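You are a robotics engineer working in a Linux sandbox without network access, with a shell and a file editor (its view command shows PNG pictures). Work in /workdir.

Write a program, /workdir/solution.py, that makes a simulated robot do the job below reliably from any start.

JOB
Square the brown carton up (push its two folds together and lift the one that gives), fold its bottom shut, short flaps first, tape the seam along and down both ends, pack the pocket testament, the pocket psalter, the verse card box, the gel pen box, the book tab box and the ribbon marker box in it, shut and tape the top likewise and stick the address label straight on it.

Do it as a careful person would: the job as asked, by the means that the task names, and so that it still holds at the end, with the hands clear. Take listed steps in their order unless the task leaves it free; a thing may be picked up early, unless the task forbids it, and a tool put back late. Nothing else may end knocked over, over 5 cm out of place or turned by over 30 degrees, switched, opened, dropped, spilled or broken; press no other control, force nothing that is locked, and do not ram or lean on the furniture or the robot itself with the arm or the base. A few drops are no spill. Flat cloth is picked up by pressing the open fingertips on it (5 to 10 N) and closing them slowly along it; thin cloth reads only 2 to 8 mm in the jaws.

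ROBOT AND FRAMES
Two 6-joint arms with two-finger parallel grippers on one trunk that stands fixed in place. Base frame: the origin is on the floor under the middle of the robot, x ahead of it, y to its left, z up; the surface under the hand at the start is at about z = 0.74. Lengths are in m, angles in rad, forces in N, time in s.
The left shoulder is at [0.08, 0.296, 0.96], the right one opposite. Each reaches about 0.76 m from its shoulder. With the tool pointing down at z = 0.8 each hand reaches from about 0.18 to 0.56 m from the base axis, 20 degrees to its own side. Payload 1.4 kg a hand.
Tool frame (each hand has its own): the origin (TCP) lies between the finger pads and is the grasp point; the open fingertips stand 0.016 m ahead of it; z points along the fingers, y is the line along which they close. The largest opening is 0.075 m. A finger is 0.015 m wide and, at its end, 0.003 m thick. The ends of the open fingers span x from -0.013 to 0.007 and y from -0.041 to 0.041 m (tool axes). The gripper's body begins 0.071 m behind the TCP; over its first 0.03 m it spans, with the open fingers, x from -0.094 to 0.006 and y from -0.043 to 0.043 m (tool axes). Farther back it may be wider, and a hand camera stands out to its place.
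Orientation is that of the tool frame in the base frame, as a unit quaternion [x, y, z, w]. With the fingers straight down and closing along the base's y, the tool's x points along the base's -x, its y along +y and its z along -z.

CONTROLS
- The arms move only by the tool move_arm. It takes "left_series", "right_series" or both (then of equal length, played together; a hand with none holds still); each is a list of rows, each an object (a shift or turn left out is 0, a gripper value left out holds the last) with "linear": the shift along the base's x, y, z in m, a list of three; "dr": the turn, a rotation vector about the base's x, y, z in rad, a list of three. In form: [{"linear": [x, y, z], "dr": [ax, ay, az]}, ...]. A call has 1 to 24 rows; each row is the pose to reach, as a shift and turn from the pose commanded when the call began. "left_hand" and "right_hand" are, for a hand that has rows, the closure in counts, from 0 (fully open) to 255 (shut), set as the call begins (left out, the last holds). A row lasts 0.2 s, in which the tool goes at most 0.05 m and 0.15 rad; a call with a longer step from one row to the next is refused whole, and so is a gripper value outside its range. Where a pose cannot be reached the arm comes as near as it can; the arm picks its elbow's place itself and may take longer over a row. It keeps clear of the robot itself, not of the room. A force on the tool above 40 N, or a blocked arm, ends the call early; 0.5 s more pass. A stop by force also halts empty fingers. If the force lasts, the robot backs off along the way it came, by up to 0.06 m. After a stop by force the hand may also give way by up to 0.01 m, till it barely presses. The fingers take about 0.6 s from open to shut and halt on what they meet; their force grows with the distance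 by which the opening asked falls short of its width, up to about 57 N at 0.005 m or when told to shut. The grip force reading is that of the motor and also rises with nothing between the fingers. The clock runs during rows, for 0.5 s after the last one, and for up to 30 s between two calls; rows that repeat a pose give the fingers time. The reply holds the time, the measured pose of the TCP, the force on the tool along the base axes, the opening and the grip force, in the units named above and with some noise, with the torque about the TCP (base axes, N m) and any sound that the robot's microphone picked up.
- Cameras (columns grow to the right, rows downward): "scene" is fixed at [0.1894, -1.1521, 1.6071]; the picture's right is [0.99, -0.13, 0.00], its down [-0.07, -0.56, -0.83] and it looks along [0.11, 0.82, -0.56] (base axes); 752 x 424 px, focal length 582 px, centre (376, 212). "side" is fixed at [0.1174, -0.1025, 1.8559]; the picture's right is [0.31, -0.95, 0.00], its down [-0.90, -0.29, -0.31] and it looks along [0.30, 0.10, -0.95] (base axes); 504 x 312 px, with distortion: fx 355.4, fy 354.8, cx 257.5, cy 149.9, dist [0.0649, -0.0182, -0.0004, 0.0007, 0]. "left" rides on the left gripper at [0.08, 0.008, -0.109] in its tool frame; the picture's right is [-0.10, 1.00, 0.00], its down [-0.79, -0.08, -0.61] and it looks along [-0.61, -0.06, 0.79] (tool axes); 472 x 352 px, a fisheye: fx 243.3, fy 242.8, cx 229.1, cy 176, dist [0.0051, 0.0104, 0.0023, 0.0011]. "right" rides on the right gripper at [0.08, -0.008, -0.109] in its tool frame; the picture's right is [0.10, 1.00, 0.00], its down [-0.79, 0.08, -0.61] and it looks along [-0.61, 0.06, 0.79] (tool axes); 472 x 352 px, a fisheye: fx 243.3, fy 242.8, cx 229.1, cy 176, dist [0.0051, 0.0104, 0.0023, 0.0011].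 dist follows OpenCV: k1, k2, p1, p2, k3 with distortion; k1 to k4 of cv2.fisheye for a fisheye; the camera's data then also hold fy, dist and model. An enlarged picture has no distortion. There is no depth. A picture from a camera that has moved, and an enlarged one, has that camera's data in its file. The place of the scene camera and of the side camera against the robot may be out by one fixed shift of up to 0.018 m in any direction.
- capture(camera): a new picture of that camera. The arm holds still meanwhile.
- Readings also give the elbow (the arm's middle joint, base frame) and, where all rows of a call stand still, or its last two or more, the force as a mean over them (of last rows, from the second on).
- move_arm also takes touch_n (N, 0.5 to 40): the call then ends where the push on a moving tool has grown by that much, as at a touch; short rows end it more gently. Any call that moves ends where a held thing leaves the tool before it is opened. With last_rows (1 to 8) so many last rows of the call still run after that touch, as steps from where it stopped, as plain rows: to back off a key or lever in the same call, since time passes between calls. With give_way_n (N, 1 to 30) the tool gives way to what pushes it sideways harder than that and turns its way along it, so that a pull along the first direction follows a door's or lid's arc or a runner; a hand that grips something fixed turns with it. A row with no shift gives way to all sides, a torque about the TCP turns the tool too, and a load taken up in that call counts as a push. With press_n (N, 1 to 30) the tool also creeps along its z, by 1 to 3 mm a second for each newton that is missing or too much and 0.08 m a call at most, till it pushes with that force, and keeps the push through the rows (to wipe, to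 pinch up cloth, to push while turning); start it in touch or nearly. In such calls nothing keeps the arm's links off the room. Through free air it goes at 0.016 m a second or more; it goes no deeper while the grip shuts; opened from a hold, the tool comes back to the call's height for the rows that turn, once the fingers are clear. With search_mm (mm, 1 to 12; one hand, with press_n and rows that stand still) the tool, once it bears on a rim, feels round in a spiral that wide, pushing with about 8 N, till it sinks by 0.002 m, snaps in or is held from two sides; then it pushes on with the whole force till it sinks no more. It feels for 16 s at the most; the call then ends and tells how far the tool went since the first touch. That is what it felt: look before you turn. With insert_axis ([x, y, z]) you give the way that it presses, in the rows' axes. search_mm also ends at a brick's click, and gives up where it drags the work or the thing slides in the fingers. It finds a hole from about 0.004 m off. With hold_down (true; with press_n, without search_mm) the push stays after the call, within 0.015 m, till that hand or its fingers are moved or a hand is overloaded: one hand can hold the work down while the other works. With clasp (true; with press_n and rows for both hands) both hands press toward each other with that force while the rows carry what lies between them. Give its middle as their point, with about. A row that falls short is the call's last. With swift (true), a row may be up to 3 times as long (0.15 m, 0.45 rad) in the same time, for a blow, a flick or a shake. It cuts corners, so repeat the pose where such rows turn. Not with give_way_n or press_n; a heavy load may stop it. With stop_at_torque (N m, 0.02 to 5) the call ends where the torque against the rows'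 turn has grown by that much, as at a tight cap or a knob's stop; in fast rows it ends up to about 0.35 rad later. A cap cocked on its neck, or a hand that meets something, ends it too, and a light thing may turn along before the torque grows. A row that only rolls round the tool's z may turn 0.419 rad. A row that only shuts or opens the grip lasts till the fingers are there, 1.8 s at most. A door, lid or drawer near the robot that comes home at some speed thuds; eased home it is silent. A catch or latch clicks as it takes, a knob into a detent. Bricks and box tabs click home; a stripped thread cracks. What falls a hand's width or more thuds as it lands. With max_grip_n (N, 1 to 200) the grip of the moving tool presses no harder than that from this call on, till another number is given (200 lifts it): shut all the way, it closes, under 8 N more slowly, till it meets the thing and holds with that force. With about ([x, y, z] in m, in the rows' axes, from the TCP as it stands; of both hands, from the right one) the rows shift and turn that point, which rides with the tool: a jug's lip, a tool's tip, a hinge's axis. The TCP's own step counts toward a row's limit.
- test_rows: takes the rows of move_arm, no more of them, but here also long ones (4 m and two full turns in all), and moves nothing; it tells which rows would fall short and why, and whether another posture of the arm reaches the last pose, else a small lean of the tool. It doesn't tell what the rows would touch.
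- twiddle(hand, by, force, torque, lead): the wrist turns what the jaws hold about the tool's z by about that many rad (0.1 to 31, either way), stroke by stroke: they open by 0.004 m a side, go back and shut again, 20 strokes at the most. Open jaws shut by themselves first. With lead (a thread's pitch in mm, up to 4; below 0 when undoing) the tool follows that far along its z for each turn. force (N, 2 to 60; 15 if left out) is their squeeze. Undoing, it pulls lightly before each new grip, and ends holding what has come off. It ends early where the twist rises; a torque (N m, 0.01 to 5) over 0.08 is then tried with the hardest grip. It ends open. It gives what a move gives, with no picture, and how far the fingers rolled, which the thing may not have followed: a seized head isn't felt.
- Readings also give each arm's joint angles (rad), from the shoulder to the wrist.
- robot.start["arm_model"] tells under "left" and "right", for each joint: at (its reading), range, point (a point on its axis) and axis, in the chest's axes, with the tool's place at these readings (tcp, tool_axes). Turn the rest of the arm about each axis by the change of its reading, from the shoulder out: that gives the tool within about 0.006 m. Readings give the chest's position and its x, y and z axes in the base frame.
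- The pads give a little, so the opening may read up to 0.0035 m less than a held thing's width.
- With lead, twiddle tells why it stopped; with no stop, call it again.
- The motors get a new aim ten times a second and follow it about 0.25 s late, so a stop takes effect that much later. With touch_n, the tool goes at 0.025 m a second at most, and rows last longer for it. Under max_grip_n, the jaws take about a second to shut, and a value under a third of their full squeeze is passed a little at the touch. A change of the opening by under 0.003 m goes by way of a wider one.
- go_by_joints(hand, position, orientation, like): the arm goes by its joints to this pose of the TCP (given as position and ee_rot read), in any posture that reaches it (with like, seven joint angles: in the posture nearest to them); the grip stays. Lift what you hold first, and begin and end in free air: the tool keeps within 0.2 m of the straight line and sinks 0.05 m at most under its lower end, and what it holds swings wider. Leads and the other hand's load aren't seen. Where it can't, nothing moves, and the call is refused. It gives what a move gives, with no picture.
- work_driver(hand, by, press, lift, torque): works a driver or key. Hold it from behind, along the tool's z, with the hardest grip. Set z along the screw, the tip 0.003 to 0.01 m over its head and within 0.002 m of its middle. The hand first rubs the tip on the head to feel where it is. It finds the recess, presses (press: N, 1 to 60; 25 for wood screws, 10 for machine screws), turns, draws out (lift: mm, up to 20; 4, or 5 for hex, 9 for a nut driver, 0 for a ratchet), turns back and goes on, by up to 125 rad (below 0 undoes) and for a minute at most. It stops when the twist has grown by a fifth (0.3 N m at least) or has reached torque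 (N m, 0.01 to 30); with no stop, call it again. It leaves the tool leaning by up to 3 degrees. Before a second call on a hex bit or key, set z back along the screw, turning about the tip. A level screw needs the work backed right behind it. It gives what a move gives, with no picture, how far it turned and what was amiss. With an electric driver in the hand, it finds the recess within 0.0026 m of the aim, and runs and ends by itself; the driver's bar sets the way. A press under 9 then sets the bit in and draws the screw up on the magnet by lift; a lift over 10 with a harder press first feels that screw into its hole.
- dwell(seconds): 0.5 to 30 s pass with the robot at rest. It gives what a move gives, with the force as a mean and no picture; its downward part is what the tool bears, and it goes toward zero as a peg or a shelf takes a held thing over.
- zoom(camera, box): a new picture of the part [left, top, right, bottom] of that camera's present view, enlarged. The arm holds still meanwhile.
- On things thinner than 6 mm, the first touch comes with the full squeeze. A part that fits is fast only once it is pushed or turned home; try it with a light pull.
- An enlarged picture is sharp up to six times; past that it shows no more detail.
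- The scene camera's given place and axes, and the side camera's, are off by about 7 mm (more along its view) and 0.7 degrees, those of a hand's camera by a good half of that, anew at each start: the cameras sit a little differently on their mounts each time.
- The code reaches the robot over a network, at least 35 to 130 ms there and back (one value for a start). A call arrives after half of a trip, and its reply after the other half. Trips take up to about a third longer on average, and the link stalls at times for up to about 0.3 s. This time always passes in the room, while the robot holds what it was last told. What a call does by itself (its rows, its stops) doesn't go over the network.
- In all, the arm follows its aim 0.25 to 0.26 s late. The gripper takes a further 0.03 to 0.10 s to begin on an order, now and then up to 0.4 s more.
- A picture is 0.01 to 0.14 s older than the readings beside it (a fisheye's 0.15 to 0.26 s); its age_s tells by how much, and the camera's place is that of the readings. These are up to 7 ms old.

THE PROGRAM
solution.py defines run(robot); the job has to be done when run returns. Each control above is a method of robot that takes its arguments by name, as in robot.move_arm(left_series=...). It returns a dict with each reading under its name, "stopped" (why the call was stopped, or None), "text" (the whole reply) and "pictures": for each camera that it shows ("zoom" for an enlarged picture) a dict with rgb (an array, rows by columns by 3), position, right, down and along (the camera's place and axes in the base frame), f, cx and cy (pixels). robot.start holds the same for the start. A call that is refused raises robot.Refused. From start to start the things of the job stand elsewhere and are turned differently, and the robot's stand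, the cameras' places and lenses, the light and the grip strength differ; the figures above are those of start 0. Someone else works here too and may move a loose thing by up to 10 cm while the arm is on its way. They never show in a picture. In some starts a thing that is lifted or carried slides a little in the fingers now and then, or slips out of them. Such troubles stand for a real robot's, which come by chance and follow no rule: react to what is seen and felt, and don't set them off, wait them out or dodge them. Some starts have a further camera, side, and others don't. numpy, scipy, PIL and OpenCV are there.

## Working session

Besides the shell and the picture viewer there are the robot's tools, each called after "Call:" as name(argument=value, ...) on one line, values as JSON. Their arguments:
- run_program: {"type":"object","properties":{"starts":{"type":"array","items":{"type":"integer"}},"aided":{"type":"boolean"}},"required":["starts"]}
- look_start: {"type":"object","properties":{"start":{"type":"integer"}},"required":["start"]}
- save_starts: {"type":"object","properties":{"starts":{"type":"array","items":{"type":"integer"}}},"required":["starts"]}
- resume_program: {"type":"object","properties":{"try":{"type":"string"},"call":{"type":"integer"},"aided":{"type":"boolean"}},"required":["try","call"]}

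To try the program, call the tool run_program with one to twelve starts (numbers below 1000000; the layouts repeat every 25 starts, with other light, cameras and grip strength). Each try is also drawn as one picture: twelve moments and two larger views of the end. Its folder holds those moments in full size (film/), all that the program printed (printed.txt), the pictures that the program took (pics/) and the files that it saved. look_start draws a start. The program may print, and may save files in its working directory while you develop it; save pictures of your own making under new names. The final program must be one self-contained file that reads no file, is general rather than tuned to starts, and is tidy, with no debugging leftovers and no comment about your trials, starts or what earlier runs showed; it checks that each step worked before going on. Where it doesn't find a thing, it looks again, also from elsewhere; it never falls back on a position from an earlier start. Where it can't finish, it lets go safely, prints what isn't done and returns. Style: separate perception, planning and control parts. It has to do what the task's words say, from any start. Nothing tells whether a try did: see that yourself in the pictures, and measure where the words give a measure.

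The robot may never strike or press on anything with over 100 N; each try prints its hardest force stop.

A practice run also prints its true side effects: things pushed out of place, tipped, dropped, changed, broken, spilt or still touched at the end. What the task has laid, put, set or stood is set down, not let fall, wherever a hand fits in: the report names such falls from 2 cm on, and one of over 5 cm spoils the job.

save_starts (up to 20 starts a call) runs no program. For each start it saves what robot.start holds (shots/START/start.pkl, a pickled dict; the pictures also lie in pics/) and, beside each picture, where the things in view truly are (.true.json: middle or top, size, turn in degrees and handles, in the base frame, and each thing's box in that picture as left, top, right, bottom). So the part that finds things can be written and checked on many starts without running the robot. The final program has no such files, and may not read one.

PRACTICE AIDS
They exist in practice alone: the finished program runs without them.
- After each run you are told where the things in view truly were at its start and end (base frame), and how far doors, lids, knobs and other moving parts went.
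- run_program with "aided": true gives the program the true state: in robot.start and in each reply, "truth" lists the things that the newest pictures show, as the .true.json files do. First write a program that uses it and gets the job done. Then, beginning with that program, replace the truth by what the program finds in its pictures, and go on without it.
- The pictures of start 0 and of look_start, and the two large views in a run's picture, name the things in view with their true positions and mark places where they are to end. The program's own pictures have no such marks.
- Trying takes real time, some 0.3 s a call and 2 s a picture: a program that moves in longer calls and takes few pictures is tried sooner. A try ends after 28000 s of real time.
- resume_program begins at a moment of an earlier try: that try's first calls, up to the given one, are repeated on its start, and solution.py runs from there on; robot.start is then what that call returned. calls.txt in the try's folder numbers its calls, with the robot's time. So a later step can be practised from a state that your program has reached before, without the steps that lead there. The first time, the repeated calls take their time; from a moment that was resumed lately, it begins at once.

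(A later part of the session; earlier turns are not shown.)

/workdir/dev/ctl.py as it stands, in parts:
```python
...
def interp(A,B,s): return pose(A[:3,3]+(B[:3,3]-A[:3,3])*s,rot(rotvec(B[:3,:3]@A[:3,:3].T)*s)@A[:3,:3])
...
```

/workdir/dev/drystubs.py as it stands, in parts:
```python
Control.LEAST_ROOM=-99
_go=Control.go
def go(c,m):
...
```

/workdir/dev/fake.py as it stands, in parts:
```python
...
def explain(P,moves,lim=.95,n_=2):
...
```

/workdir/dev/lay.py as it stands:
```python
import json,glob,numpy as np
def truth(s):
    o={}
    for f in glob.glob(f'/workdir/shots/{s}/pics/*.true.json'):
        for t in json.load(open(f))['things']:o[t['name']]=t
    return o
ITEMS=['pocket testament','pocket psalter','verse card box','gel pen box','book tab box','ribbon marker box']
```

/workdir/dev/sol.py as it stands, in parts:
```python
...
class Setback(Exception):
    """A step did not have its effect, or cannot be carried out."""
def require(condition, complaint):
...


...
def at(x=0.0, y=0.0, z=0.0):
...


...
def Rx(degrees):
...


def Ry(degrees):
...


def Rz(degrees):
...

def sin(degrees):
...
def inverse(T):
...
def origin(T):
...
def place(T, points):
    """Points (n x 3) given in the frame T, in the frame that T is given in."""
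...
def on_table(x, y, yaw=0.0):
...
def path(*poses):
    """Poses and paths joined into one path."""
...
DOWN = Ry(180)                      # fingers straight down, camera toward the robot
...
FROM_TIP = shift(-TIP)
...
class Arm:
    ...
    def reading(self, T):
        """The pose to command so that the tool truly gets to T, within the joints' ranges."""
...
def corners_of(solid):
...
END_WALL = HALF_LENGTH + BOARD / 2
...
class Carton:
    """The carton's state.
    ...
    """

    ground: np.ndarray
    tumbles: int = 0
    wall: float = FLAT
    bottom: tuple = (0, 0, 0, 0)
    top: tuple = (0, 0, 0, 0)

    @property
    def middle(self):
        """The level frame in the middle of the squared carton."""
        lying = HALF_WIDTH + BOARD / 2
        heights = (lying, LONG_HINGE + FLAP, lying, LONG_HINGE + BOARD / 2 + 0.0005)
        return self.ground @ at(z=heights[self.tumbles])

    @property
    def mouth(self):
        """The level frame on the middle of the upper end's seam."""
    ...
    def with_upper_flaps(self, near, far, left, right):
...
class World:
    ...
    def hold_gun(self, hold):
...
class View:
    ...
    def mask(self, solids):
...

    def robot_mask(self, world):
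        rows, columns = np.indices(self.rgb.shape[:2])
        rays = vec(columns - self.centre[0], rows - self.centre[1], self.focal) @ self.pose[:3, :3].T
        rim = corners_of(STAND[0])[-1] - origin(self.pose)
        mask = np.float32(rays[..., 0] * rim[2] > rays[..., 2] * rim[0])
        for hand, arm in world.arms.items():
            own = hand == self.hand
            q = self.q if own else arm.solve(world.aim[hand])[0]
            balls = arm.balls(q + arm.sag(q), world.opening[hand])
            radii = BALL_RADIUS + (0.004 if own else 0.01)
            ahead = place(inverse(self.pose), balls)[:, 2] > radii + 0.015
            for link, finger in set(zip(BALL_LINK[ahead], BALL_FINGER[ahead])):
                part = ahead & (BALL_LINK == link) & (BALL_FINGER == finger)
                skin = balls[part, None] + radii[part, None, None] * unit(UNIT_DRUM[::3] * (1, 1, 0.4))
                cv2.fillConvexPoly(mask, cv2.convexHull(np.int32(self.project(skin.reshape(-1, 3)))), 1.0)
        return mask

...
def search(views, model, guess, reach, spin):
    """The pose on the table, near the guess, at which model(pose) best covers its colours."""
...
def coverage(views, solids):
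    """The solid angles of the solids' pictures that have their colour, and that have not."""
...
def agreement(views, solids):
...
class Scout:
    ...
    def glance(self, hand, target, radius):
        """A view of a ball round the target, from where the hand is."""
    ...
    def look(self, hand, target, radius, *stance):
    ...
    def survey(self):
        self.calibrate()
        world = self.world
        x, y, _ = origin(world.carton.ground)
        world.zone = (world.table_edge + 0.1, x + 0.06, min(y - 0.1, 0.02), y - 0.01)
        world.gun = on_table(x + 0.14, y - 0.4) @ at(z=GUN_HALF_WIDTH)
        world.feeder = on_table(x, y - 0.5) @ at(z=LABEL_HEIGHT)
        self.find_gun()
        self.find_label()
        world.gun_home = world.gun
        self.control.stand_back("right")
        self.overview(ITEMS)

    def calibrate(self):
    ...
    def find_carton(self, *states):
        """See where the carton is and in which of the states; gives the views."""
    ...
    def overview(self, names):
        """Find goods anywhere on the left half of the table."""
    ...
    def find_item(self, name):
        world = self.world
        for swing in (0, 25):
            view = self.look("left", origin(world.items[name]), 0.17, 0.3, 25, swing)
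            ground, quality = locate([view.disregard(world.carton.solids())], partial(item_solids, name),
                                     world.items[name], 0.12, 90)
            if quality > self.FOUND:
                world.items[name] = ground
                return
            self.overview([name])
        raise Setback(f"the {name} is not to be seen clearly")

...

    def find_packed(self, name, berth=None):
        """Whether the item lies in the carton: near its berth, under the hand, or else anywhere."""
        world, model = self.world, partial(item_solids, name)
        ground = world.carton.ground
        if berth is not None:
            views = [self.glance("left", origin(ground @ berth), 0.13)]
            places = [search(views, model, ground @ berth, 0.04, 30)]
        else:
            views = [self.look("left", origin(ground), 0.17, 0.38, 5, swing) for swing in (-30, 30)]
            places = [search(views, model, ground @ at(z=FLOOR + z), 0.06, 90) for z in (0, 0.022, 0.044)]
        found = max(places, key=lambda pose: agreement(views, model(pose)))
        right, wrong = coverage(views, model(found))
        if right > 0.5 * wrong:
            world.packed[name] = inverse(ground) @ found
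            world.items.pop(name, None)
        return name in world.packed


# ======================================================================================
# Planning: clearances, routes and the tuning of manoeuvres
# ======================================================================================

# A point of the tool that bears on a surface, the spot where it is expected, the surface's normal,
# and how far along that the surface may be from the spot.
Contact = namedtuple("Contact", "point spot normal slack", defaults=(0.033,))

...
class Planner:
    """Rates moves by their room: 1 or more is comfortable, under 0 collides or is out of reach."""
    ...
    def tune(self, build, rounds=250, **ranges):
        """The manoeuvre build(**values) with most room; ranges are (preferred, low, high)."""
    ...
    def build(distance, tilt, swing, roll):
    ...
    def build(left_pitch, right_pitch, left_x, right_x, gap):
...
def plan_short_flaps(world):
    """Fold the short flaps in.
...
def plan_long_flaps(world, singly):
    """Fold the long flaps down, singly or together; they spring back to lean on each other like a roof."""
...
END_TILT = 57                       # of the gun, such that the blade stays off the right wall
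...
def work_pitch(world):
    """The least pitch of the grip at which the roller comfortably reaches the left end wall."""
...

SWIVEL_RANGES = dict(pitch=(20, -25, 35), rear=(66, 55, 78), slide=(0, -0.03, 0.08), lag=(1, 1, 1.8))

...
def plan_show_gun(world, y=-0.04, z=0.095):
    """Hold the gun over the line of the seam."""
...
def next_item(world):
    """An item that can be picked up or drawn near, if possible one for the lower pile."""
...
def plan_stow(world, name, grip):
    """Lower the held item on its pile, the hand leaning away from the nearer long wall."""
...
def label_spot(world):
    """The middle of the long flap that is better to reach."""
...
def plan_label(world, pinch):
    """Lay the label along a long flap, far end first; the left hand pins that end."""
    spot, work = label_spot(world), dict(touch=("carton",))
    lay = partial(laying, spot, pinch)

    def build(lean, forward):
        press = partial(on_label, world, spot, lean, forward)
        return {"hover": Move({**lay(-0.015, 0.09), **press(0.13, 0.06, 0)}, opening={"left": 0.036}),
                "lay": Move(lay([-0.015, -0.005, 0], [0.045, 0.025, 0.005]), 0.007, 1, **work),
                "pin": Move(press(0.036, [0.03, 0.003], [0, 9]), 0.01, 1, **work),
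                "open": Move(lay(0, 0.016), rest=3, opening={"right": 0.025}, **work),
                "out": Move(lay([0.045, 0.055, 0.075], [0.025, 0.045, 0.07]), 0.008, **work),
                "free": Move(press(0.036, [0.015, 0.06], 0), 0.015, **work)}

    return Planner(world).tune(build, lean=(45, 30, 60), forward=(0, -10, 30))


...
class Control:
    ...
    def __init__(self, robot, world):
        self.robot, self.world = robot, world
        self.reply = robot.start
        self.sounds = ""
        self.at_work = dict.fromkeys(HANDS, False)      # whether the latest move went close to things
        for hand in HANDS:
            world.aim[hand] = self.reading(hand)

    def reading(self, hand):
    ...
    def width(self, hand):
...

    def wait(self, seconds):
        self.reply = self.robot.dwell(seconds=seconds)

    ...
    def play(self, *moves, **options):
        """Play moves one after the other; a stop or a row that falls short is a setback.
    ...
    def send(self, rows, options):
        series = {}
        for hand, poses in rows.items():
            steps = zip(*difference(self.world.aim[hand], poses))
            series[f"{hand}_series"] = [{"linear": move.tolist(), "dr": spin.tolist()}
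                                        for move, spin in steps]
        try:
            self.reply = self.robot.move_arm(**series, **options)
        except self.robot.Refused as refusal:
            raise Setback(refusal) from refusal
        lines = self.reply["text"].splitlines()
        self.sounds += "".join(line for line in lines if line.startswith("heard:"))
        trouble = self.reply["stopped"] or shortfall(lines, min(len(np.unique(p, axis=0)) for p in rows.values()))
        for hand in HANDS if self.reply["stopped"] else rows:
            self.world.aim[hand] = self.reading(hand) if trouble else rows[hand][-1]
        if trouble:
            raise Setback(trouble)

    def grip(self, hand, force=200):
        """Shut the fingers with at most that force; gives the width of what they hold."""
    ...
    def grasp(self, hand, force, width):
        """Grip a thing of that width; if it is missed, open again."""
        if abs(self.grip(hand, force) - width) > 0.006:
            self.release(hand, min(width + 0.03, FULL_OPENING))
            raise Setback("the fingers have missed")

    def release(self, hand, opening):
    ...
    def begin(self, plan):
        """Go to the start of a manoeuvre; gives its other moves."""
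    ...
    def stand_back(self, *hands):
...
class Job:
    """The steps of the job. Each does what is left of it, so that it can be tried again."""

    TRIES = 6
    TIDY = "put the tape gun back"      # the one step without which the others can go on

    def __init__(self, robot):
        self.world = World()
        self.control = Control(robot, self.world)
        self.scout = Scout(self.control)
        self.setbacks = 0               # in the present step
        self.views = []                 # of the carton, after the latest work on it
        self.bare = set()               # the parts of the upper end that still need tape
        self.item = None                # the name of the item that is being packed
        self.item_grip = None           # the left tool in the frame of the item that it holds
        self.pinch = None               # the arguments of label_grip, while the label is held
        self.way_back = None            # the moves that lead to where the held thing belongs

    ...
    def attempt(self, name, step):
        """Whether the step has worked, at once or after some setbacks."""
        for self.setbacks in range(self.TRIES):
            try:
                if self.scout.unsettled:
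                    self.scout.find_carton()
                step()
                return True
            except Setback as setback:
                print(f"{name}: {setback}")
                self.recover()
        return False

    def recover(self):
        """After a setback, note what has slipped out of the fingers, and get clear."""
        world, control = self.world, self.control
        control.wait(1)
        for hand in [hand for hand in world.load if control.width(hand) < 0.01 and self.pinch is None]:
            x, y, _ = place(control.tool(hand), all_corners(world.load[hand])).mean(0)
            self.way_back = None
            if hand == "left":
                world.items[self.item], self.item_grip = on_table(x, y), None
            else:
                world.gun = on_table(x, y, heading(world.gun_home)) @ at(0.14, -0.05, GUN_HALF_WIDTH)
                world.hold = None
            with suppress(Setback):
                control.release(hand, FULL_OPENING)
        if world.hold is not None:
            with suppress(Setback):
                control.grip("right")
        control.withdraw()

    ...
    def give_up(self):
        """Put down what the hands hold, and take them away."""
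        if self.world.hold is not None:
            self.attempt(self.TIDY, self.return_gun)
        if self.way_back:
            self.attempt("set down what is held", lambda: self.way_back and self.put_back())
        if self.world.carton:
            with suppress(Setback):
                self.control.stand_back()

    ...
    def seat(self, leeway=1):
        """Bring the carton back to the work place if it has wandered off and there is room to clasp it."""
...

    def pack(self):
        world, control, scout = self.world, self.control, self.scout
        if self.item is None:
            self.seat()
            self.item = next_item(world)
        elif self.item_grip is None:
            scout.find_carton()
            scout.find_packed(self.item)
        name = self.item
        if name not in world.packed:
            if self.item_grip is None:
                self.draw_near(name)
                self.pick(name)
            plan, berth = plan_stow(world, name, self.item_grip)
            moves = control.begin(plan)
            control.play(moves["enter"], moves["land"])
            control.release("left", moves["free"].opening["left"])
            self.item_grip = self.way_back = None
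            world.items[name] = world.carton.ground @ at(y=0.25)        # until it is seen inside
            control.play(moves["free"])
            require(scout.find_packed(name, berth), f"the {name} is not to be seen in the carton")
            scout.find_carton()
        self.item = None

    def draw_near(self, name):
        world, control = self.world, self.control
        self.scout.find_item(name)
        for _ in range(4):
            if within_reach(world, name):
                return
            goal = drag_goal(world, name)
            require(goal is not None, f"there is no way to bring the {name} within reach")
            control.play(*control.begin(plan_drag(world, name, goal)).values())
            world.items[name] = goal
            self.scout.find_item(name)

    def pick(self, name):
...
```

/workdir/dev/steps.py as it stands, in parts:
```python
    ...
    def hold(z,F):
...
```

```bash
cd /workdir; tools/bak pre100 >/dev/null; tools/ed <<'E'
sub('54','pitch=(20, -25, 35), rear','pitch=(20, -15, 35), rear')
sub('40','''    def robot_mask(self, world):''','''    def into(self, carton):
        """Heed only what is seen through the open carton's rim, where the card warms the light."""
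        rim = Solid(carton.mouth @ at(z=FLAP), vec(HALF_WIDTH, HALF_LENGTH, 0))
        if place(inverse(self.pose), corners_of(rim))[:, 2].min() > 0.02:
            self.clear = self.clear * self.mask([rim])
        self.chroma, self.shades = self.chroma - (0.06, 0.09), {}
        return self

    def robot_mask(self, world):''')
cut('45','    def find_packed(',None,'''    def find_packed(self, name, berth=None):
        """Whether the item lies in the carton: near its berth, under the hand, or else anywhere."""
        world, model = self.world, partial(item_solids, name)
        ground = world.carton.ground
        if berth is not None:
            views = [self.glance("left", origin(ground @ berth), 0.13).into(world.carton)]
            places = [search(views, model, ground @ berth, 0.04, 30)]
        else:
            views = [self.look(hand, origin(ground), 0.17, 0.38, 5).into(world.carton) for hand in HANDS
                     if self.control.stand_back() is None]
            places = [search(views, model, ground @ at(z=FLOOR + z), 0.06, 90) for z in (0, 0.022, 0.044)]
        found = max(places, key=lambda pose: agreement(views, model(pose)))
        right, wrong = coverage(views, model(found))
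        if right > 0.002 + 0.7 * wrong:
            world.packed[name] = inverse(ground) @ found
            world.items.pop(name, None)
        return name in world.packed

    def find_fallen(self, name):
        """An item that left the hand over the carton lies in that, or else on the table."""
        self.find_carton()
        if not self.find_packed(name):
            self.control.stand_back("right")
            self.overview([name])
''')
sub('45','''            views = [self.look(hand, origin(ground), 0.17, 0.38, 5).into(world.carton) for hand in HANDS
                     if self.control.stand_back() is None]
''','''            views = []
            for hand in HANDS:
                views.append(self.look(hand, origin(ground), 0.17, 0.36, 5).into(world.carton))
                self.control.stand_back(hand)
''')
sub('45','''            self.control.stand_back("right")
            self.overview([name])
''','''            self.overview([name])
''')
sub('60','''        self.sounds = ""
''','''        self.sounds = ""
        self.emptied = set()        # the hands that have lost what they last gripped
''')
sub('60','''    def wait(self, seconds):''','''    def holds(self, hand):
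        return hand not in self.emptied and self.width(hand) > 0.01

    def wait(self, seconds):''')
sub('60','''        if trouble:
            raise Setback(trouble)
''','''        if trouble:
            self.emptied |= {hand for hand in rows if f"({hand} hand): the held thing left" in self.reply["text"]}
            raise Setback(trouble)
''')
sub('60','''        if abs(self.grip(hand, force) - width) > 0.006:''','''        self.emptied.discard(hand)
        if abs(self.grip(hand, force) - width) > 0.006:''')
sub('70','if control.width(hand) < 0.01 and self.pinch is None]','if not control.holds(hand) and self.pinch is None]')
cut('70','    def pack(self):','    def draw_near','''    def pack(self):
        world = self.world
        if self.item is None:
            self.seat()
            self.item = next_item(world)
        elif self.item in world.items and world.carton.is_under(world.items[self.item]):
            self.scout.find_fallen(self.item)
        if self.item in world.items:
            self.draw_near(self.item)
            self.pick(self.item)
        if self.item not in world.packed:
            self.stow(self.item)
        self.item = None

    def stow(self, name):
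        world, control, scout = self.world, self.control, self.scout
        plan, berth = plan_stow(world, name, self.item_grip)
        moves = control.begin(plan)
        control.play(moves["enter"], moves["land"])
        require(control.holds("left"), f"the {name} has slipped out of the hand")
        self.item_grip = self.way_back = None
        world.items[name] = world.carton.ground @ berth     # until it is seen there
        control.release("left", moves["free"].opening["left"])
        control.play(moves["free"])
        require(scout.find_packed(name, berth), f"the {name} is not to be seen in the carton")
        scout.find_carton()

''')
sub('30','''    @property
    def loose(self):''','''    def is_under(self, pose):
        x, y, _ = origin(inverse(self.ground) @ pose)
        return abs(x) < HALF_WIDTH + 0.04 and abs(y) < HALF_LENGTH + 0.04

    @property
    def loose(self):''')
sub('56','spot, work = label_spot(world), dict(touch=("carton",))','spot, work = label_spot(world), dict(touch=("carton",), ignore=("packed",))')
sub('70','''                if self.scout.unsettled:
''','''                if self.scout.unsettled and name not in (self.TIDY, self.LET_GO):
''')
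sub('70','''    TIDY = "put the tape gun back"      # the one step without which the others can go on
''','''    TIDY = "put the tape gun back"      # the one step without which the others can go on
    LET_GO = "set down what is held"
''')
sub('70','self.attempt("set down what is held", ','self.attempt(self.LET_GO, ')
E
grep -n 'left the tool' -r runs/099_start436/*.txt | head -3 | cut -c1-200; tools/build; tools/dry 11 2>&1 | cut -c1-200 | tail -42; grep -n -A22 'def best_y\|^def stands_firm\|^def at_work_place' src/52_plan_carton.py | head -70
```

```text
runs/099_start436/log.txt:158:pack the goods: stopped in row 2 (left hand): the held thing left the tool; the commanded pose is now the measured one
11 [0.487 0.12 ] long_flaps1.hover:r.joint=-1.14 Traceback (most recent call last):
  File "/workdir/dev/dry.py", line 44, in <module>
    if not J.attempt(*st):pickle.dump(J.world,open(f'/tmp/dry{s}.pkl','wb'));break
           ~~~~~~~~~^^^^^
  File "/workdir/dev/sol.py", line 2313, in attempt
    step()
    ~~~~^^
  File "/workdir/dev/sol.py", line 2575, in pack
    self.stow(self.item)
    ~~~~~~~~~^^^^^^^^^^^
  File "/workdir/dev/sol.py", line 2588, in stow
    require(scout.find_packed(name, berth), f"the {name} is not to be seen in the carton")
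            ~~~~~~~~~~~~~~~~~^^^^^^^^^^^^^
  File "/workdir/dev/sol.py", line 1146, in find_packed
    views = [self.glance("left", origin(ground @ berth), 0.13).into(world.carton)]
             ^^^^^^^^^^^^^^^^^^^^^^^^^^^^^^^^^^^^^^^^^^^^^^^^^^^^^^
AttributeError: 'V' object has no attribute 'into'
156:def stands_firm(world):
157-    """Whether the carton keeps off the table's edge, over which a push would tip it."""
158-    return place(world.carton.ground, vec(-HALF_WIDTH, [-0.085, 0.085]))[:, 0].min() > world.table_edge
159-
160-
161:def at_work_place(world, leeway):
162-    ground = world.carton.ground
163-    ranges = np.array(list(work_place(world, world.carton.tumbles).values()))
164-    now = np.r_[origin(ground)[:2], heading(ground)]
165-    astray = np.abs(now - np.clip(now, ranges[:, 1], ranges[:, 2]))
166-    return stands_firm(world) and np.all(astray / leeway < (0.018, 0.025, 5))
167-
168-
169-def plan_carry(world, tumbles):
170-    """Clasp the carton by its short walls and bring it to the work place, close over the table.
171-
172-    tumbles: 1 to give it a quarter turn on the way, top away from the robot, else 0.
173-    """
174-    carton = world.carton
175-    clasp = LIGHT_CLASP if carton.loose else CLASP + len(world.packed)
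176-    top_edge = SHORT_HINGE if carton.tumbles % 2 else HALF_WIDTH
177-    work = dict(ignore=("carton", "packed"))
178-    felt = dict(feel=dict.fromkeys(HANDS), **work)
179-
180-    def build(x, y, yaw, margin, nearer, spread, left_dip, right_dip, left_cone, right_cone, cone_gain, ease):
181-        goal = replace(carton, ground=on_table(x, y, yaw), tumbles=carton.tumbles + tumbles)
182-        grasps = {"left": (left_dip, left_cone), "right": (right_dip, right_cone)}
183-        spot = at(-nearer, 0, top_edge - margin - spread / 2 * max(abs(cos(left_dip)), abs(cos(right_dip))))
```

```bash
cd /workdir; grep -n 'class V' -A3 dev/dry.py | cut -c1-200; sed -i 's/^\(\s*\)def disregard(\(.*\)$/\1def into(s,c):return s\n\1def disregard(\2/' dev/dry.py; sed -n 135,156p src/52_plan_carton.py; grep -n 'zone\|table_edge' dev/dry.py | cut -c1-260; sed -n '/^def plan_long_flaps/,$p' src/52_plan_carton.py
```

```text
20:class V:
21-    def disregard(s,x):return s
22-class Blind(Scout):
23-    n=0
                "back": Move(over(back, np.interp(back, [90, 135], [1, 5])), 0.015, **work),
                "free": Move({"right": at(0, [-0.02, -0.1], 0.045) @ over(90, 0)["right"]}, 0.015, **work)}

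    low, high = world.zone[3] - 0.08, world.zone[3] - 0.01
    return Planner(world).tune(build, y=(np.clip(WORK_Y, low + 0.02, high - 0.02), low, high),
                               left_pitch=(0, 0, 25), right_pitch=(10, 5, 25), lean=(30, 15, 33))


def work_place(world, tumbles):
    """The ranges of x, y and yaw in which the hands and the tape gun reach all of the carton."""
    slack = np.array([0, -1, 1]) * (1 if tumbles % 2 else 3)
    x = np.clip(np.clip(WORK_X[tumbles], *world.zone[:2]) + 0.015 * slack, *world.zone[:2])
    best_y = WORK_Y - 0.7 * max(x[0] - WORK_X[tumbles], 0)
    y = np.clip(np.clip(best_y, *world.zone[2:]) + (0, 0.015, 0.03) * slack, *world.zone[2:])
    return dict(x=x, y=y, yaw=np.interp(y[0], [-0.12, -0.05, 0.03], [1, 4, 8.5]) + 3 * slack)


def destination(plan):
    return on_table(*(plan.values[key] for key in ("x", "y", "yaw")))


def stands_firm(world):
29:        s.world.table_edge={2:.3,11:.3,16:.3,18:.3,22:.35}.get(int(sys.argv[1]),.2)
def plan_long_flaps(world, singly):
    """Fold the long flaps down, singly or together; they spring back to lean on each other like a roof."""
    work = dict(ignore=("carton", "packed"))
    near_y, far_y = (-0.004, -0.041) if singly else (0.004, -0.004)

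    def build(near_pitch, near_lean, far_pitch, far_lean):
        def hands(angle, force=0.0, lift=0.0):
            pitch = np.maximum(near_pitch, np.interp(angle, [45, 72, 90], [0, 18, 42]))
            near = on_long_flap(world, "left", singly, near_y, Rx(-near_lean) @ Ry(-pitch) @ DOWN, angle, force)
            far = on_long_flap(world, "right", singly, far_y, Rx(far_lean) @ Ry(-far_pitch) @ DOWN, angle, force)
            return {"left": at(z=lift) @ near, "right": at(z=lift) @ far}

        return {"hover": Move(hands(-14, lift=0.045), opening=dict.fromkeys(HANDS, 0.0)),
                "lower": Move(hands(-14), 0.015, **work),
                "fold": Move(hands(np.linspace(0, 90, 11), FLAP_PUSH), 0.008, **work),
                "press": Move(hands(90, FLAP_PUSH + 5), 0.008, 20, **work),
                "free": Move(hands([75, 60, 45, 35, 35], lift=[0, 0, 0, 0.01, 0.06]), 0.015, **work)}

    near_pitch, far_pitch = ((3, -3, 9), (32, 26, 38)) if singly else ((42, 38, 50), (-12, -20, 6))
    return Planner(world).tune(build, 100, near_pitch=near_pitch, near_lean=(46, 38, 54),
                               far_pitch=far_pitch, far_lean=(52, 42, 60))
```

```bash
cd /workdir; grep -n 'WORK_X\s*=\|WORK_Y\s*=\|WORK_X, ' src/*.py; for s in 436 440 442 447; do grep -h 'calibrate\|plan long_flaps\|plan carry' runs/099_start$s/log.txt | cut -c1-210 | head -3; done; sed -n 25,34p dev/dry.py | cut -c1-220; sed -n '/def tune/,/^def plan_look/p' src/50_planning.py | head -75
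```

```text
src/52_plan_carton.py:5:WORK_X, WORK_Y = (0.385, 0.385, 0.40, 0.43), -0.05      # the best place, by the carton's tumbles
  *62 calibrate 469,117,0 J [ 4  3 -2  4 -1 -1] q 18 views min 0.64 med 0.83 7s
 plan carry 0.95 1.8s x=0.395 y=0.0174 yaw=7.38 margin=0.0416 nearer=0.00467 spread=0.0453 left_dip=44.8 right_dip=26.3 left_cone=36.9 right_cone=38 cone_gain=11.9 ease=0.648 
 plan long_flaps 0.86 1.5s near_pitch=42 near_lean=46.3 far_pitch=5.31 far_lean=59.5 free:arms[0]=0.86
  *65 calibrate 363,142,-13 J [ 0  0 -1  2  1  1] q 18 views min 0.60 med 0.81 6s
 plan carry 0.97 5.0s x=0.377 y=0.0244 yaw=5.95 margin=0.031 nearer=0.00163 spread=0.0508 left_dip=36.3 right_dip=33.7 left_cone=31.1 right_cone=34.8 cone_gain=-3.11 ease=0.0452 
 plan long_flaps 0.79 1.5s near_pitch=41.7 near_lean=44.7 far_pitch=-0.0496 far_lean=59.5 free:arms[0]=0.79
  *66 calibrate 320,104,-23 J [ 5  1 -1  0 -1  1] q 18 views min 0.64 med 0.80 6s
 plan carry 0.49 8.8s x=0.366 y=0.0336 yaw=4.01 margin=0.0351 nearer=-0.00668 spread=0.0444 left_dip=40.3 right_dip=40.8 left_cone=31.4 right_cone=36.2 cone_gain=-4.54 ease=0.246 land:r.free[0]=0.58(body/gun) f
 plan long_flaps 0.85 1.6s near_pitch=41.1 near_lean=47.7 far_pitch=4.74 far_lean=50.5 free:arms[0]=0.85
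  *63 calibrate 503,-45,1 J [ 0 -4  3 -3 -1  5] q 18 views min 0.49 med 0.76 8s
 plan carry 1.01 4.1s x=0.389 y=-0.0555 yaw=1.03 margin=0.036 nearer=-0.00555 spread=0.0491 left_dip=43 right_dip=10 left_cone=36.8 right_cone=37 cone_gain=-2.22 ease=0.557 
 plan long_flaps 0.86 1.6s near_pitch=42.4 near_lean=44.1 far_pitch=0.131 far_lean=53.7 free:arms[0]=0.86
    def glance(s,*a):s.n+=1;return V()
    def stayed(s,*a):s.n+=len(a[1]);return True
    def sights(s,*a):return True
    def calibrate(s):
        s.world.table_edge={2:.3,11:.3,16:.3,18:.3,22:.35}.get(int(sys.argv[1]),.2)
        w=s.world;w.arms,w.carton,w.fixed=W.arms,W.carton,W.fixed
    def overview(s,names):s.world.items.update({n:W.items[n] for n in names})
    def find_item(s,n):s.control.robot.name=n;Scout.find_item(s,n)
def locate(v,model,g,*a):return {gun_solids:W.gun,label_solids:W.feeder if g[2,3]<.82 else g}.get(model,g),1
sol.Scout=Blind;sol.locate=locate;sol.search=lambda v,m,g,*a:g;sol.coverage=lambda *a:np.array([1,0]);sol.fit_carton=lambda v,g,*a:(g,1);sol.fit_hold=lambda v,t,g:(g,1);sol.taped_shares=lambda *a:{}
    def tune(self, build, rounds=250, **ranges):
        """The manoeuvre build(**values) with most room; ranges are (preferred, low, high)."""
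        preferred, low, high = np.array(list(ranges.values()), float).T

        def rate(x):
            room, cost = self.rate(build(**dict(zip(ranges, x))))
            return room, cost + 0.3 * (((x - preferred) / (high - low)) ** 2).sum()

        room, best = self.descend(rate, [preferred], (high - low) / 2, low, high, rounds)
        values = dict(zip(ranges, best))
        return Plan(room, values, build(**values))

    def route(self, hand, goal, opening):
        """A path through free air from where the hand is to the goal, or None."""
        arm = self.world.arms[hand]
        first, last = arm.posture(path(self.tools[hand], goal))[0]
        opening = {**self.world.opening, hand: max(opening, self.world.opening[hand])}
        ends = self.rooms(Move({hand: path(self.tools[hand], goal)}), self.tools, opening)

        def through(vias):
            corners = np.vstack([first, vias.reshape(2, 6), last])
            marks = np.r_[0, np.cumsum(np.abs(np.diff(corners, axis=0) * LEVERS).max(1) + 1e-6)]
            along = np.linspace(0, marks[-1], 2 + int(marks[-1] / 0.02))
            q = np.stack([np.interp(along, marks, joint) for joint in corners.T], 1)
            return arm.tool(q, sag=0.0), along

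        def rate(vias):
            poses, along = through(vias)
            # Close to the ends no more room is asked for than the ends themselves have.
            asked = np.minimum(ends[:, :1] + 6 * along, ends[:, 1:] + 6 * (along[-1] - along))
            room = self.rooms(Move({hand: poses}), self.tools, opening) + 1 - np.minimum(asked, 1)
            return room.min(), (np.maximum(1 - room, 0) ** 2).sum() + along[-1]

        straight = np.linspace(first, last, 4)[1:3]
        starts = [(straight + lift * RAISE).ravel() for lift in (0, 0.2, 0.4, 0.7)]
        low, high = np.tile(JOINT_LOW + 0.1, 2), np.tile(JOINT_HIGH - 0.1, 2)
        room, vias = self.descend(rate, np.clip(starts, low, high), 0.6, low, high, 500)
        return through(vias)[0][1:] if room > 0.4 else None


Plan = namedtuple("Plan", "room values moves")
LEVERS = np.array([0.45, 0.45, 0.35, 0.25, 0.2, 0.15])      # how far a joint's turn moves the hand
RAISE = np.array([0, -1.0, 0, 0, 0, 0])                     # the joint motion that lifts the hand

GAZE = at(0.08, 0, -0.109) @ Ry(-17)        # the middle of what a hand's camera sees past the fingers


def bearing(world, hand, target):
    """The direction, as a yaw, in which a point lies from an arm's foot."""
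    outward = target - origin(world.arms[hand].foot)
    return np.degrees(np.arctan2(outward[1], outward[0]))


def plan_look(world, hand, target, distance, tilt, swing=0.0, roll=0.0):
```

```bash
cd /workdir; tools/ed <<'E'
sub('52','((42, 38, 50), (-12, -20, 6))','((42, 38, 50), (-12, -20, 16))')
sub('52','far_lean=(52, 42, 60))','far_lean=(52, 42, 66))')
E
tools/build; cat tools/dry tools/dryall | cut -c1-200; sed -n 35,48p dev/dry.py | cut -c1-260
```

```text
#!/bin/bash
/workdir/tools/build; OMP_NUM_THREADS=1 OPENBLAS_NUM_THREADS=1 python3 /workdir/dev/dry.py "$@"
#!/bin/bash
# dryall N...: dry runs on two processors
/workdir/tools/build; echo "$@" | xargs -n1 -P2 sh -c 'OMP_NUM_THREADS=1 OPENBLAS_NUM_THREADS=1 python3 /workdir/dev/dry.py $0 2>&1 | tail -n 3' | sort -n | cut -c1-${W:-300}
if os.path.exists('/workdir/dev/drystubs.py'):exec(open('/workdir/dev/drystubs.py').read())
_tune=Planner.tune;LIM=float(os.environ.get('LIM',0))
def tune(self,build,*a,**k):
    p=_tune(self,build,*a,**k);n=build.__qualname__.split('.')[0][5:]
    if p.room<LIM and n not in('pick','put_gun') and (n,self.world.carton.tumbles)!=('take_gun',3):print(f'{n}{self.world.carton.tumbles}.'+re.sub(r'\[[^\]]*\]','',fake.explain(self,p.moves,p.room+.01,1)),end=' ')
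    return p
Planner.tune=tune;Job.TRIES=1;sol.print=lambda x:print('<%s>'%x,end=' ')
for s in map(int,sys.argv[1:]):
    W=fake.world(s%25,s);R=Echo();J=Job(R);t=time.time();print(s,origin(W.carton.ground)[:2],end=' ')
    for st in J.steps():
        if not J.attempt(*st):pickle.dump(J.world,open(f'/tmp/dry{s}.pkl','wb'));break
    print(''.join('AB'[PILES[n]>0] for n in J.world.packed),flush=True)
```

```bash
cd /workdir; cat > /tmp/g.py <<'E'
import sys;sys.path.insert(0,'/workdir/dev')
from sol import *
import fake
W=fake.world(11,11)
for x,y in ((.40,.02),(.415,.02),(.43,.02),(.43,.04),(.45,-.06),(.465,-.1),(.465,-.06)):
    W.carton=Carton(on_table(x,y,np.interp(y,[-.12,-.05,.03],[1,4,8.5])),1,90)
    W.items={};W.gun=W.feeder=None
    p=plan_short_flaps(W);a=p.room
    W.carton=W.carton.with_upper_flaps(0,0,86,86)
    p=plan_long_flaps(W,False)
    print(x,y,'short %.2f long %.2f'%(a,p.room),np.round(list(p.values.values())),re.sub(r'\[[^\]]*\]=','=',fake.explain(Planner(W),p.moves,p.room+.01,1)),'single %.2f'%plan_long_flaps(W,True).room)
E
tools/py /tmp/g.py
```

```text
0.4 0.02 short 1.41 long 0.85 [42. 47. 13. 54.] free:arms=0.85 single 1.13
0.415 0.02 short 1.41 long 0.85 [43. 46. 13. 60.] free:arms=0.85 single 1.12
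0.43 0.02 short 1.04 long 0.84 [42. 46. 16. 59.] free:arms=0.84 single 1.12
0.43 0.04 short 0.67 long 0.84 [44. 43. 15. 63.] free:arms=0.84 single 1.13
0.45 -0.06 short 1.15 long 0.85 [42. 46. 11. 66.] free:arms=0.85 single 1.10
0.465 -0.1 short 0.64 long 0.84 [42. 45. 16. 60.] free:arms=0.84 single 1.08
0.465 -0.06 short 0.51 long 0.84 [42. 46. 15. 64.] free:arms=0.84 single 1.10
```

```bash
cd /workdir; W=150 tools/lg 439 099 'step 14' 'step 15' | grep -v 'plan look\|plan stand\|plan show\|strip_end\.\(round\|near\|meet\|set\|off\|up\)' | sed 's/ | c\[.*//' | sed -n 1,200p | cut -c1-135 | awk 'NR>22' | head -90
```

```text
 plan strip_end 1.15 .0s lean=55 depth=.03 tilt=57 
 #560 strip_end.press r:e[19 -28 -19] F[-2 -8 -6] l:e[2 5 -5] F[2 11 -1] ROLL[-4 -121 -15] t57 d[7 -2 -1]T89
 #561 strip_end.down r:e[22 -29 -13] F[0 -10 -2] l:e[2 5 -5] F[3 11 0] ROLL[0 -121 -52] t56 d[7 -2 0]T88 RSR
 #562 strip_end.cut r:e[9 -24 -12] F[5 -6 -5] l:e[2 3 -2] F[0 7 0] ROLL[6 -126 -50] t31 d[5 -3 -2]T88 S
 *572 carton 402,-9,3 t3 w88 90/90/90/90 true -1,4,-1 t3 w89 90/90/92/90 q .85 .82 .85 .86 .85 .85 5s
 *579 hold 148 2 -19 true [3. 1. -1.] tilt 89/90 yaw 95/93.0 q .95@3 .90@4 .70 0s
 plan strip .72 6.7s hold_y=.08 hold_yaw=-52.9 hold_lean=73 tilt=13 run_tilt=45 press:arms[0]=.72 roll 0:arms[0]=.72
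 *584 stayed True q .74@3 0s
 #585 strip.hold l:e[35 -29 60] F[-6 7 20] ROLL[3 -275 30] t39 d[-1 3 -2]T89
 #587 strip.near r:e[-8 -10 -15] F[-3 -6 -6] ROLL[2 143 -43] t13 d[-8 5 -9]T90
 #588 strip.meet r:e[-8 7 -9] F[2 7 -1] ROLL[4 110 -48] t11 d[-10 9 -9]T89
 #589 strip.set r:e[-6 33 -1] F[1 11 -3] ROLL[5 101 -48] t12 d[-10 13 -7]T89 R
 #590 strip.up r:e[-7 34 0] F[0 7 -7] ROLL[3 100 -10] t13 d[-11 14 -7]T90 SRR
 #591 strip.crest r:e[-7 -9 -16] F[3 8 1] ROLL[3 88 22] t13 d[-10 8 -10]T90
 #592 strip.touch r:e[-3 3 -3] F[1 3 0] ROLL[0 100 11] t14 d[-9 9 -7]T90
 #593 strip.press r:e[2 24 9] F[2 8 0] ROLL[-23 103 -10] t14 d[-10 10 -5]T94 R
 #594 strip.roll 0 r:e[2 24 6] F[0 2 -4] ROLL[-24 103 -34] t14 d[-10 10 -5]T95
the right hand has missed its contact
 #596 None r:e[1 24 5] F[4 9 -1] w=.0217 ROLL[-25 103 -35] t14 d[-9 10 -6]T95
 #598 None l:e[0 0 -1] F[1 0 -3] ROLL[-44 52 -49] t6 d[-10 8 -8]T97 S
 *609 carton 402,-60,9 t3 w88 89/90/84/85 true 0,6,-1 t3 w89 90/90/92/90 q .88 .88 .88 .88 .88 .88 2s
 *609 bare_parts {'seam'} q l=1 s=.643 0s
tape the top: no tape is seen on: seam
 #611 None r:e[0 -8 -10] F[0 0 -2] w=.0217 ROLL[-15 -222 29] t39 d[0 11 -10]T89
 *621 hold 148 -13 -20 true [4. -0. -2.] tilt 89/88 yaw 98/97.0 q .92@3 .89@3 .55 0s
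 plan strip .50 6.0s hold_y=.08 hold_yaw=-58.8 hold_lean=73 tilt=13 run_tilt=45 press:arms[0]=.50 roll 0:arms[0]=.50
 *626 stayed True q .76@3 0s
 #627 strip.hold l:e[31 -38 64] F[-5 6 20] ROLL[3 -272 29] t39 d[0 1 1]T89
 #629 strip.near r:e[-8 -10 -18] F[-1 -3 -2] ROLL[2 145 -45] t13 d[-8 3 2]T89
 #630 strip.meet r:e[-7 6 -9] F[0 6 -6] ROLL[4 110 -48] t11 d[-9 5 2]T89
 #631 strip.set r:e[-6 29 -2] F[0 10 -1] ROLL[5 102 -49] t12 d[-10 10 4]T89 R
 #632 strip.up r:e[-7 34 -1] F[-3 6 -8] ROLL[6 101 -12] t13 d[-10 10 5]T89 R
 #633 strip.crest r:e[-6 -9 -18] F[4 7 1] ROLL[4 90 21] t13 d[-9 5 2]T89
 #634 strip.touch r:e[-3 -4 -4] F[-2 -1 -3] ROLL[-1 82 7] t12 d[-9 5 4]T90 R
 #635 strip.press r:e[11 15 29] F[-2 0 12] ROLL[0 82 3] t12 d[-7 6 9]T90
 #636 strip.roll 0 r:e[13 17 32] F[0 1 15] ROLL[7 86 2] t12 d[-5 5 9]T89
 #637 strip.roll 1 r:e[18 24 37] F[-1 2 7] ROLL[2 36 0] t26 d[-4 7 10]T90 R
 #638 strip.roll 2 r:e[7 17 27] F[0 1 9] ROLL[-1 -32 1] t37 d[-5 6 8]T90 RRR
 #639 strip.roll 3 r:e[-7 21 14] F[-3 5 4] ROLL[7 -111 0] t46 d[-5 6 7]T90 RRR
 #640 strip.over r:e[3 -7 -11] F[-3 6 -6] ROLL[3 -145 4] t56 d[0 2 2]T89 R
 #641 strip.hover l:e[-1 -2 3] F[0 2 -4] ROLL[4 -145 4] t56 d[0 1 2]T89
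 plan strip_end -1.80 6.2s lean=40 depth=.0388 tilt=57 near:l.joint[0]=-1.80[-19 29 39 0 32 -128] meet:l.joint[0]=-1.80[-19 28 39 -1 33
there is no room for the hands
 #643 None r:e[3 -7 -11] F[-2 2 -5] w=.0217 ROLL[4 -145 5] t56 d[0 1 2]T89
 #649 None r:e[0 -9 -9] F[-4 6 -8] ROLL[5 -269 32] t40 d[0 2 2]T88 S
 *654 carton 403,-65,8 t3 w88 90/90/90/90 true -1,3,-1 t3 w89 90/90/91/90 q .85 .85 .85 .85 .85 .85 2s
 *654 bare_parts set() q l=1 s=1 0s
 *661 hold 148 -12 -20 true [4. -1. -1.] tilt 89/89 yaw 98/97.0 q .90@1 .93@0 .64 0s
 plan put_gun 1.52 .1s pitch=-9.8 rear=64.2 slide=-.00263 lag=1 
 #664 put_gun.land r:e[-1 -1 -4] F[-1 1 3] ROLL[103 -250 -89] t0 d[-3 6 0]T64
 #665 None r:e[-1 -1 -5] F[-1 0 2] w=.0216 ROLL[103 -250 -89] t0 d[-3 6 0]T64
 #667 put_gun.swivel r:e[6 -2 -1] F[-1 -2 5] ROLL[-402 -261 -198] t-3 d[214 37 68]T4
 #668 None r:e[1 -1 0] F[-3 0 1] w=.0502 ROLL[-410 -259 -191] t-3 d[220 36 61]T0
 #669 put_gun.free r:e[1 0 0] F[1 0 -2]
 *672 gun tilt 0/0 home 5,-5,0 true -2,-4,0 q .76 0s
 *678 carton 401,-68,9 t3 w88 89/92/84/83 true -2,-1,0 t3 w89 90/90/91/90 q .82 0s
 *681 bare_parts set() q l=1 s=1 r=1 0s
== step 15 call 681 1489s cpu 126 put the tape gun back
```

```bash
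cd /workdir; sed -n 96,200p src/54_plan_tape.py; for s in 426 428 430 431 434 436 439 440 442 444 447 449; do echo -n "$s "; grep -h 'plan strip\|plan tack' runs/099_start$s/log.txt | awk '{printf "%s=%s ",$2,$3}' | sed 's/strip_end/e/g;s/strip/s/g;s/tack/t/g'; echo; done
```

```text
def plan_show_gun(world, y=-0.04, z=0.095):
    """Hold the gun over the line of the seam."""
    def build(y, z, tilt):
        return {"hover": Move(rolling(world, [(y, z, tilt, 0, 0)]).paths)}

    return Planner(world).tune(build, y=(y, y - 0.08, y + 0.04), z=(z, z, 0.12), tilt=(40, 20, 60))


def run_out(world, start_y, start_tilt, run_tilt):
    """Set the roller down on the seam, and roll it to the right end and off it."""
    y, tilt = np.linspace((start_y, start_tilt), (0.008 - END_WALL, run_tilt), 4).T
    moves = {"touch": rolling(world, [(start_y, ROLLER, start_tilt, 0, force) for force in (0, -4)], rest=1),
             "press": rolling(world, [(start_y, ROLLER, start_tilt, 0, -SEAM_PUSH)], 0.008, 1)}
    for leg in range(4):
        moves[f"roll {leg}"] = rolling(world, [(y[leg], ROLLER, tilt[leg], 0, -SEAM_PUSH)])
    moves["over"] = rolling(world, [(-END_WALL - 0.008, ROLLER + 0.004, END_TILT, 0, -2),
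                                    (-END_WALL - ROLLER - 0.012, ROLLER, END_TILT, 0, 0)])
    return moves


def plan_tack(world):
    """Two fingertips shut the long flaps while a short strip is laid toward the right."""
    mouth, left = world.carton.mouth, world.arms["left"]

    def build(hold_y, hold_lean, start_y, run_tilt):
        def fingers(z, force):
            tool = mouth @ at(0, hold_y, z) @ Rx(-hold_lean) @ Rz(-90) @ DOWN @ FROM_TIP
            return left.pressing(tool, vec(z=-np.asarray(force)))

        return {"hover": Move({"left": fingers(0.085, 0)}, opening={"left": 0.066}),
                "hold": Move({"left": fingers([0.05, 0.025, 0], [0, 6, 18])}, 0.008, 1, touch=("carton",)),
                "near": rolling(world, [(start_y, 0.06, run_tilt, 0, 0)]),
                **run_out(world, start_y, run_tilt, run_tilt)}

    shut = replace(world, carton=world.carton.with_upper_flaps(90, 90, 90, 90))
    return Planner(shut).tune(build, hold_y=(0.08, 0.06, 0.09), hold_lean=(40, 25, 55),
                              start_y=(0, -0.025, 0.02), run_tilt=(45, 25, 60))


def plan_strip(world):
    """The left hand steadies the carton while a strip is laid up the left wall and along the seam."""
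    mouth, left = world.carton.mouth, world.arms["left"]
    wall = END_WALL + ROLLER

    def build(hold_y, hold_yaw, hold_lean, tilt, run_tilt):
        spread = min(0.07, 0.018 / max(abs(sin(hold_yaw)), 0.1))

        def fingers(z, force):
            tool = mouth @ at(-0.06, hold_y, z) @ Rz(hold_yaw) @ Ry(-hold_lean) @ DOWN @ FROM_TIP
            return left.pressing(tool, vec(z=-np.asarray(force)))

        return {"hover": Move({"left": fingers(0.04, 0)}, opening={"left": spread}),
                "hold": Move({"left": fingers([0.005, 0], [0, 17])}, 0.008, 1, touch=("carton",)),
                "near": rolling(world, [(0, 0.05, run_tilt, 0, 0), (wall + 0.02, 0.035, tilt + 10, 0, 0),
                                        (wall + 0.02, -0.046, tilt, 0, 0)], 0.02),
                "meet": rolling(world, [(wall, -0.046, tilt, -3, 0)], rest=1),
                "set": rolling(world, [(wall, -0.046, tilt, -LEFT_END_PUSH, 0)], rest=1),
                "up": rolling(world, [(wall, -0.01, tilt, -LEFT_END_PUSH, 0)]),
                "crest": rolling(world, [(wall + 0.006, -0.002, tilt, 0, 0),
                                         (wall + 0.006, ROLLER + 0.008, tilt, 0, 0),
                                         (END_WALL - 0.01, ROLLER + 0.008, tilt, 0, 0)]),
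                **run_out(world, END_WALL - 0.01, tilt, run_tilt)}

    return Planner(world).tune(build, hold_y=(0.073, 0.03, 0.08), hold_yaw=(-52, -68, -10),
                               hold_lean=(71, 50, 73), tilt=(10, 5, 13), run_tilt=(45, 25, 60))


def plan_strip_end(world):
    """The left hand backs the carton up while the strip is led down the right wall and cut."""
    mouth, left = world.carton.mouth, world.arms["left"]
    wall = -END_WALL - ROLLER

    def build(lean, depth, tilt):
        def fingers(gap, force, lift=0.0):
            tool = (mouth @ at(0, END_WALL + gap, lift - depth) @ Rx(-lean) @ Rz(90) @ DOWN
                    @ at(0.004) @ FROM_TIP)
            return left.pressing(tool, rotate(mouth, vec(y=-force)))

        def both(gap, z, tilt, force, step=0.006, rest=1, beyond=0.003):
            move = rolling(world, [(wall - gap, z, tilt, force, 0)], step, rest, beyond)
            return replace(move, paths={**move.paths, "left": fingers(0.003 + gap / 2, 0.9 * force)})

        return {"hover": Move({"left": fingers(0.025, 0, 0.01)}, opening={"left": 0.07}),
                "round": both(0.012, -0.02, tilt, 0, 0.008, 0),
                "near": both(0, -0.02, tilt, 0, 0.008, 0),
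                "meet": both(0, -0.02, tilt, 3),
                "set": both(0, -0.014, tilt, 0.7 * RIGHT_END_PUSH),
                "press": both(0, -0.012, tilt, RIGHT_END_PUSH),
                "down": both(0, -0.053, tilt, RIGHT_END_PUSH),
                "cut": both(0, -0.056, 32, 5, 0.012, beyond=-0.006),
                "off": both(0.04, -0.05, 35, 0, 0.015, 0),
                "up": rolling(world, [(wall - 0.035, 0.03, 45, 0, 0)], 0.02)}

    return Planner(world).tune(build, lean=(55, 40, 75), depth=(0.03, 0.018, 0.04), tilt=(END_TILT, 52, 65))
426 t=0.96 e=1.18 s=0.45 e=1.15 t=0.99 e=1.18 s=0.65 e=1.20 
428 t=0.97 t=0.96 e=1.14 s=0.74 e=1.14 t=1.01 e=0.96 s=0.77 e=1.19 
430 t=0.99 e=1.10 s=0.63 e=0.57 t=1.08 e=1.21 s=0.83 e=1.21 
431 t=0.96 t=0.95 e=0.94 s=0.65 e=0.92 t=0.98 t=0.96 e=0.99 s=0.70 e=0.98 
434 t=1.03 e=0.66 s=0.59 e=0.44 t=1.02 e=1.15 s=0.73 e=1.18 
436 t=0.98 e=1.18 s=0.45 e=1.13 t=1.12 e=1.20 s=0.49 e=1.19 
439 t=1.02 e=1.13 s=0.60 e=1.11 t=0.97 e=1.15 s=0.72 s=0.50 e=-1.80 
440 t=0.95 e=1.03 s=0.62 e=0.97 t=0.98 e=1.03 s=0.66 e=1.04 
442 t=1.05 e=1.16 s=0.50 e=1.13 t=0.99 e=1.21 s=0.23 e=1.22 
444 t=0.98 e=1.19 s=0.66 e=1.13 t=0.96 e=1.24 s=0.67 e=1.20 
447 t=0.96 t=1.04 e=1.16 s=-0.64 
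449 t=0.99 t=0.97 e=1.11 s=0.69 e=1.11 t=1.01 e=1.14 s=0.78 e=1.17 
```

```bash
cd /workdir; tools/ed <<'E'
sub('54','''    def build(lean, depth, tilt):
        def fingers(gap, force, lift=0.0):
            tool = (mouth @ at(0, END_WALL + gap, lift - depth) @ Rx(-lean) @ Rz(90) @ DOWN
                    @ at(0.004) @ FROM_TIP)
''','''    def build(lean, roll, depth, tilt):
        def fingers(gap, force, lift=0.0):
            spot = mouth @ at(0, END_WALL + gap, lift - depth - 0.035 * abs(sin(roll)))
            tool = spot @ Ry(roll) @ Rx(-lean) @ Rz(90) @ DOWN @ at(0.004) @ FROM_TIP
''')
sub('54','''tune(build, lean=(55, 40, 75), depth=(0.03, 0.018, 0.04), tilt=(END_TILT, 52, 65))''','''tune(build, lean=(55, 40, 75), roll=(0, -30, 30), depth=(0.03, 0.018, 0.04),
                               tilt=(END_TILT, 52, 65))''')
E
tools/build; cat > /tmp/g.py <<'E'
import sys;sys.path.insert(0,'/workdir/dev')
from sol import *
import fake
W=fake.world(14,14)
for t,x,y,yaw in ((3,.403,-.065,8),(3,.39,-.08,10),(1,.385,-.08,8),(3,.45,-.06,3),(1,.45,-.1,2),(1,.465,-.1,2),(1,.43,.02,8),(3,.47,-.08,3),(3,.44,.04,9)):
    W.carton=Carton(on_table(x,y,yaw),t,90).with_upper_flaps(90,90,90,90)
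    W.items={};W.gun=W.feeder=None
    W.hold_gun((work_pitch(W)-2,0,-.02))
    W.aim['right']=W.arms['right'].reading(path(plan_show_gun(W,-.27,.03).moves['hover'].paths['right']))[0]
    s=f'{t} {x} {y} {yaw} p{W.hold[0]}'
    for f in (plan_strip_end,plan_strip):
        p=f(W);s+=' %.2f %s %s'%(p.room,np.round(list(p.values.values())).astype(int),re.sub(r'\[[^\]]*\]=','=',fake.explain(Planner(W),p.moves,p.room+.01,1)))
    print(s)
E
tools/py /tmp/g.py
```

```text
3 0.403 -0.065 8 p146.0 -0.52 [ 52 -30   0  57] near:l.joint=-0.52[ -20   41   57  -49   34 -121] 0.46 [  0 -63  73  13  45] press:arms=0.46
3 0.39 -0.08 10 p146.0 -1.43 [ 52 -30   0  57] near:l.joint=-1.43[ -25   42   61  -57   29 -126] 0.36 [  0 -67  73  13  45] press:arms=0.36
1 0.385 -0.08 8 p146.0 -1.09 [ 52 -30   0  57] near:l.joint=-1.09[ -24   23   62  -38   31 -124] 0.22 [  0 -55  62  13  45] press:arms=0.22
3 0.45 -0.06 3 p146.0 1.04 [ 50 -30   0  56] near:l.joint=1.04[ -15   43   41  -29   39 -112] 0.84 [  0 -32  73  10  45] press:arms=0.84
1 0.45 -0.1 2 p146.0 0.30 [ 49 -30   0  57] near:l.joint=0.30[ -21   30   37  -15   35 -116] 0.80 [  0 -31  73  10  45] press:arms=0.80
1 0.465 -0.1 2 p150.0 0.42 [ 49 -30   0  57] near:l.joint=0.42[ -20   32   34  -13   36 -116] 0.76 [  0 -36  73  10  45] near:arms=0.76
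1 0.43 0.02 8 p162.0 1.10 [55  0  0 57] hover:l.free=1.10(finger/carton) 0.54 [  0 -64  73  13  45] press:arms=0.54
3 0.47 -0.08 3 p146.0 0.70 [ 50 -30   0  57] near:l.joint=0.71[ -17   45   34  -26   38 -114] 0.82 [  0 -29  73  10  44] press:arms=0.82
3 0.44 0.04 9 p150.0 1.10 [55  0  0 57] hover:l.free=1.10(finger/carton) 0.55 [  0 -58  73  13  45] press:arms=0.55
```

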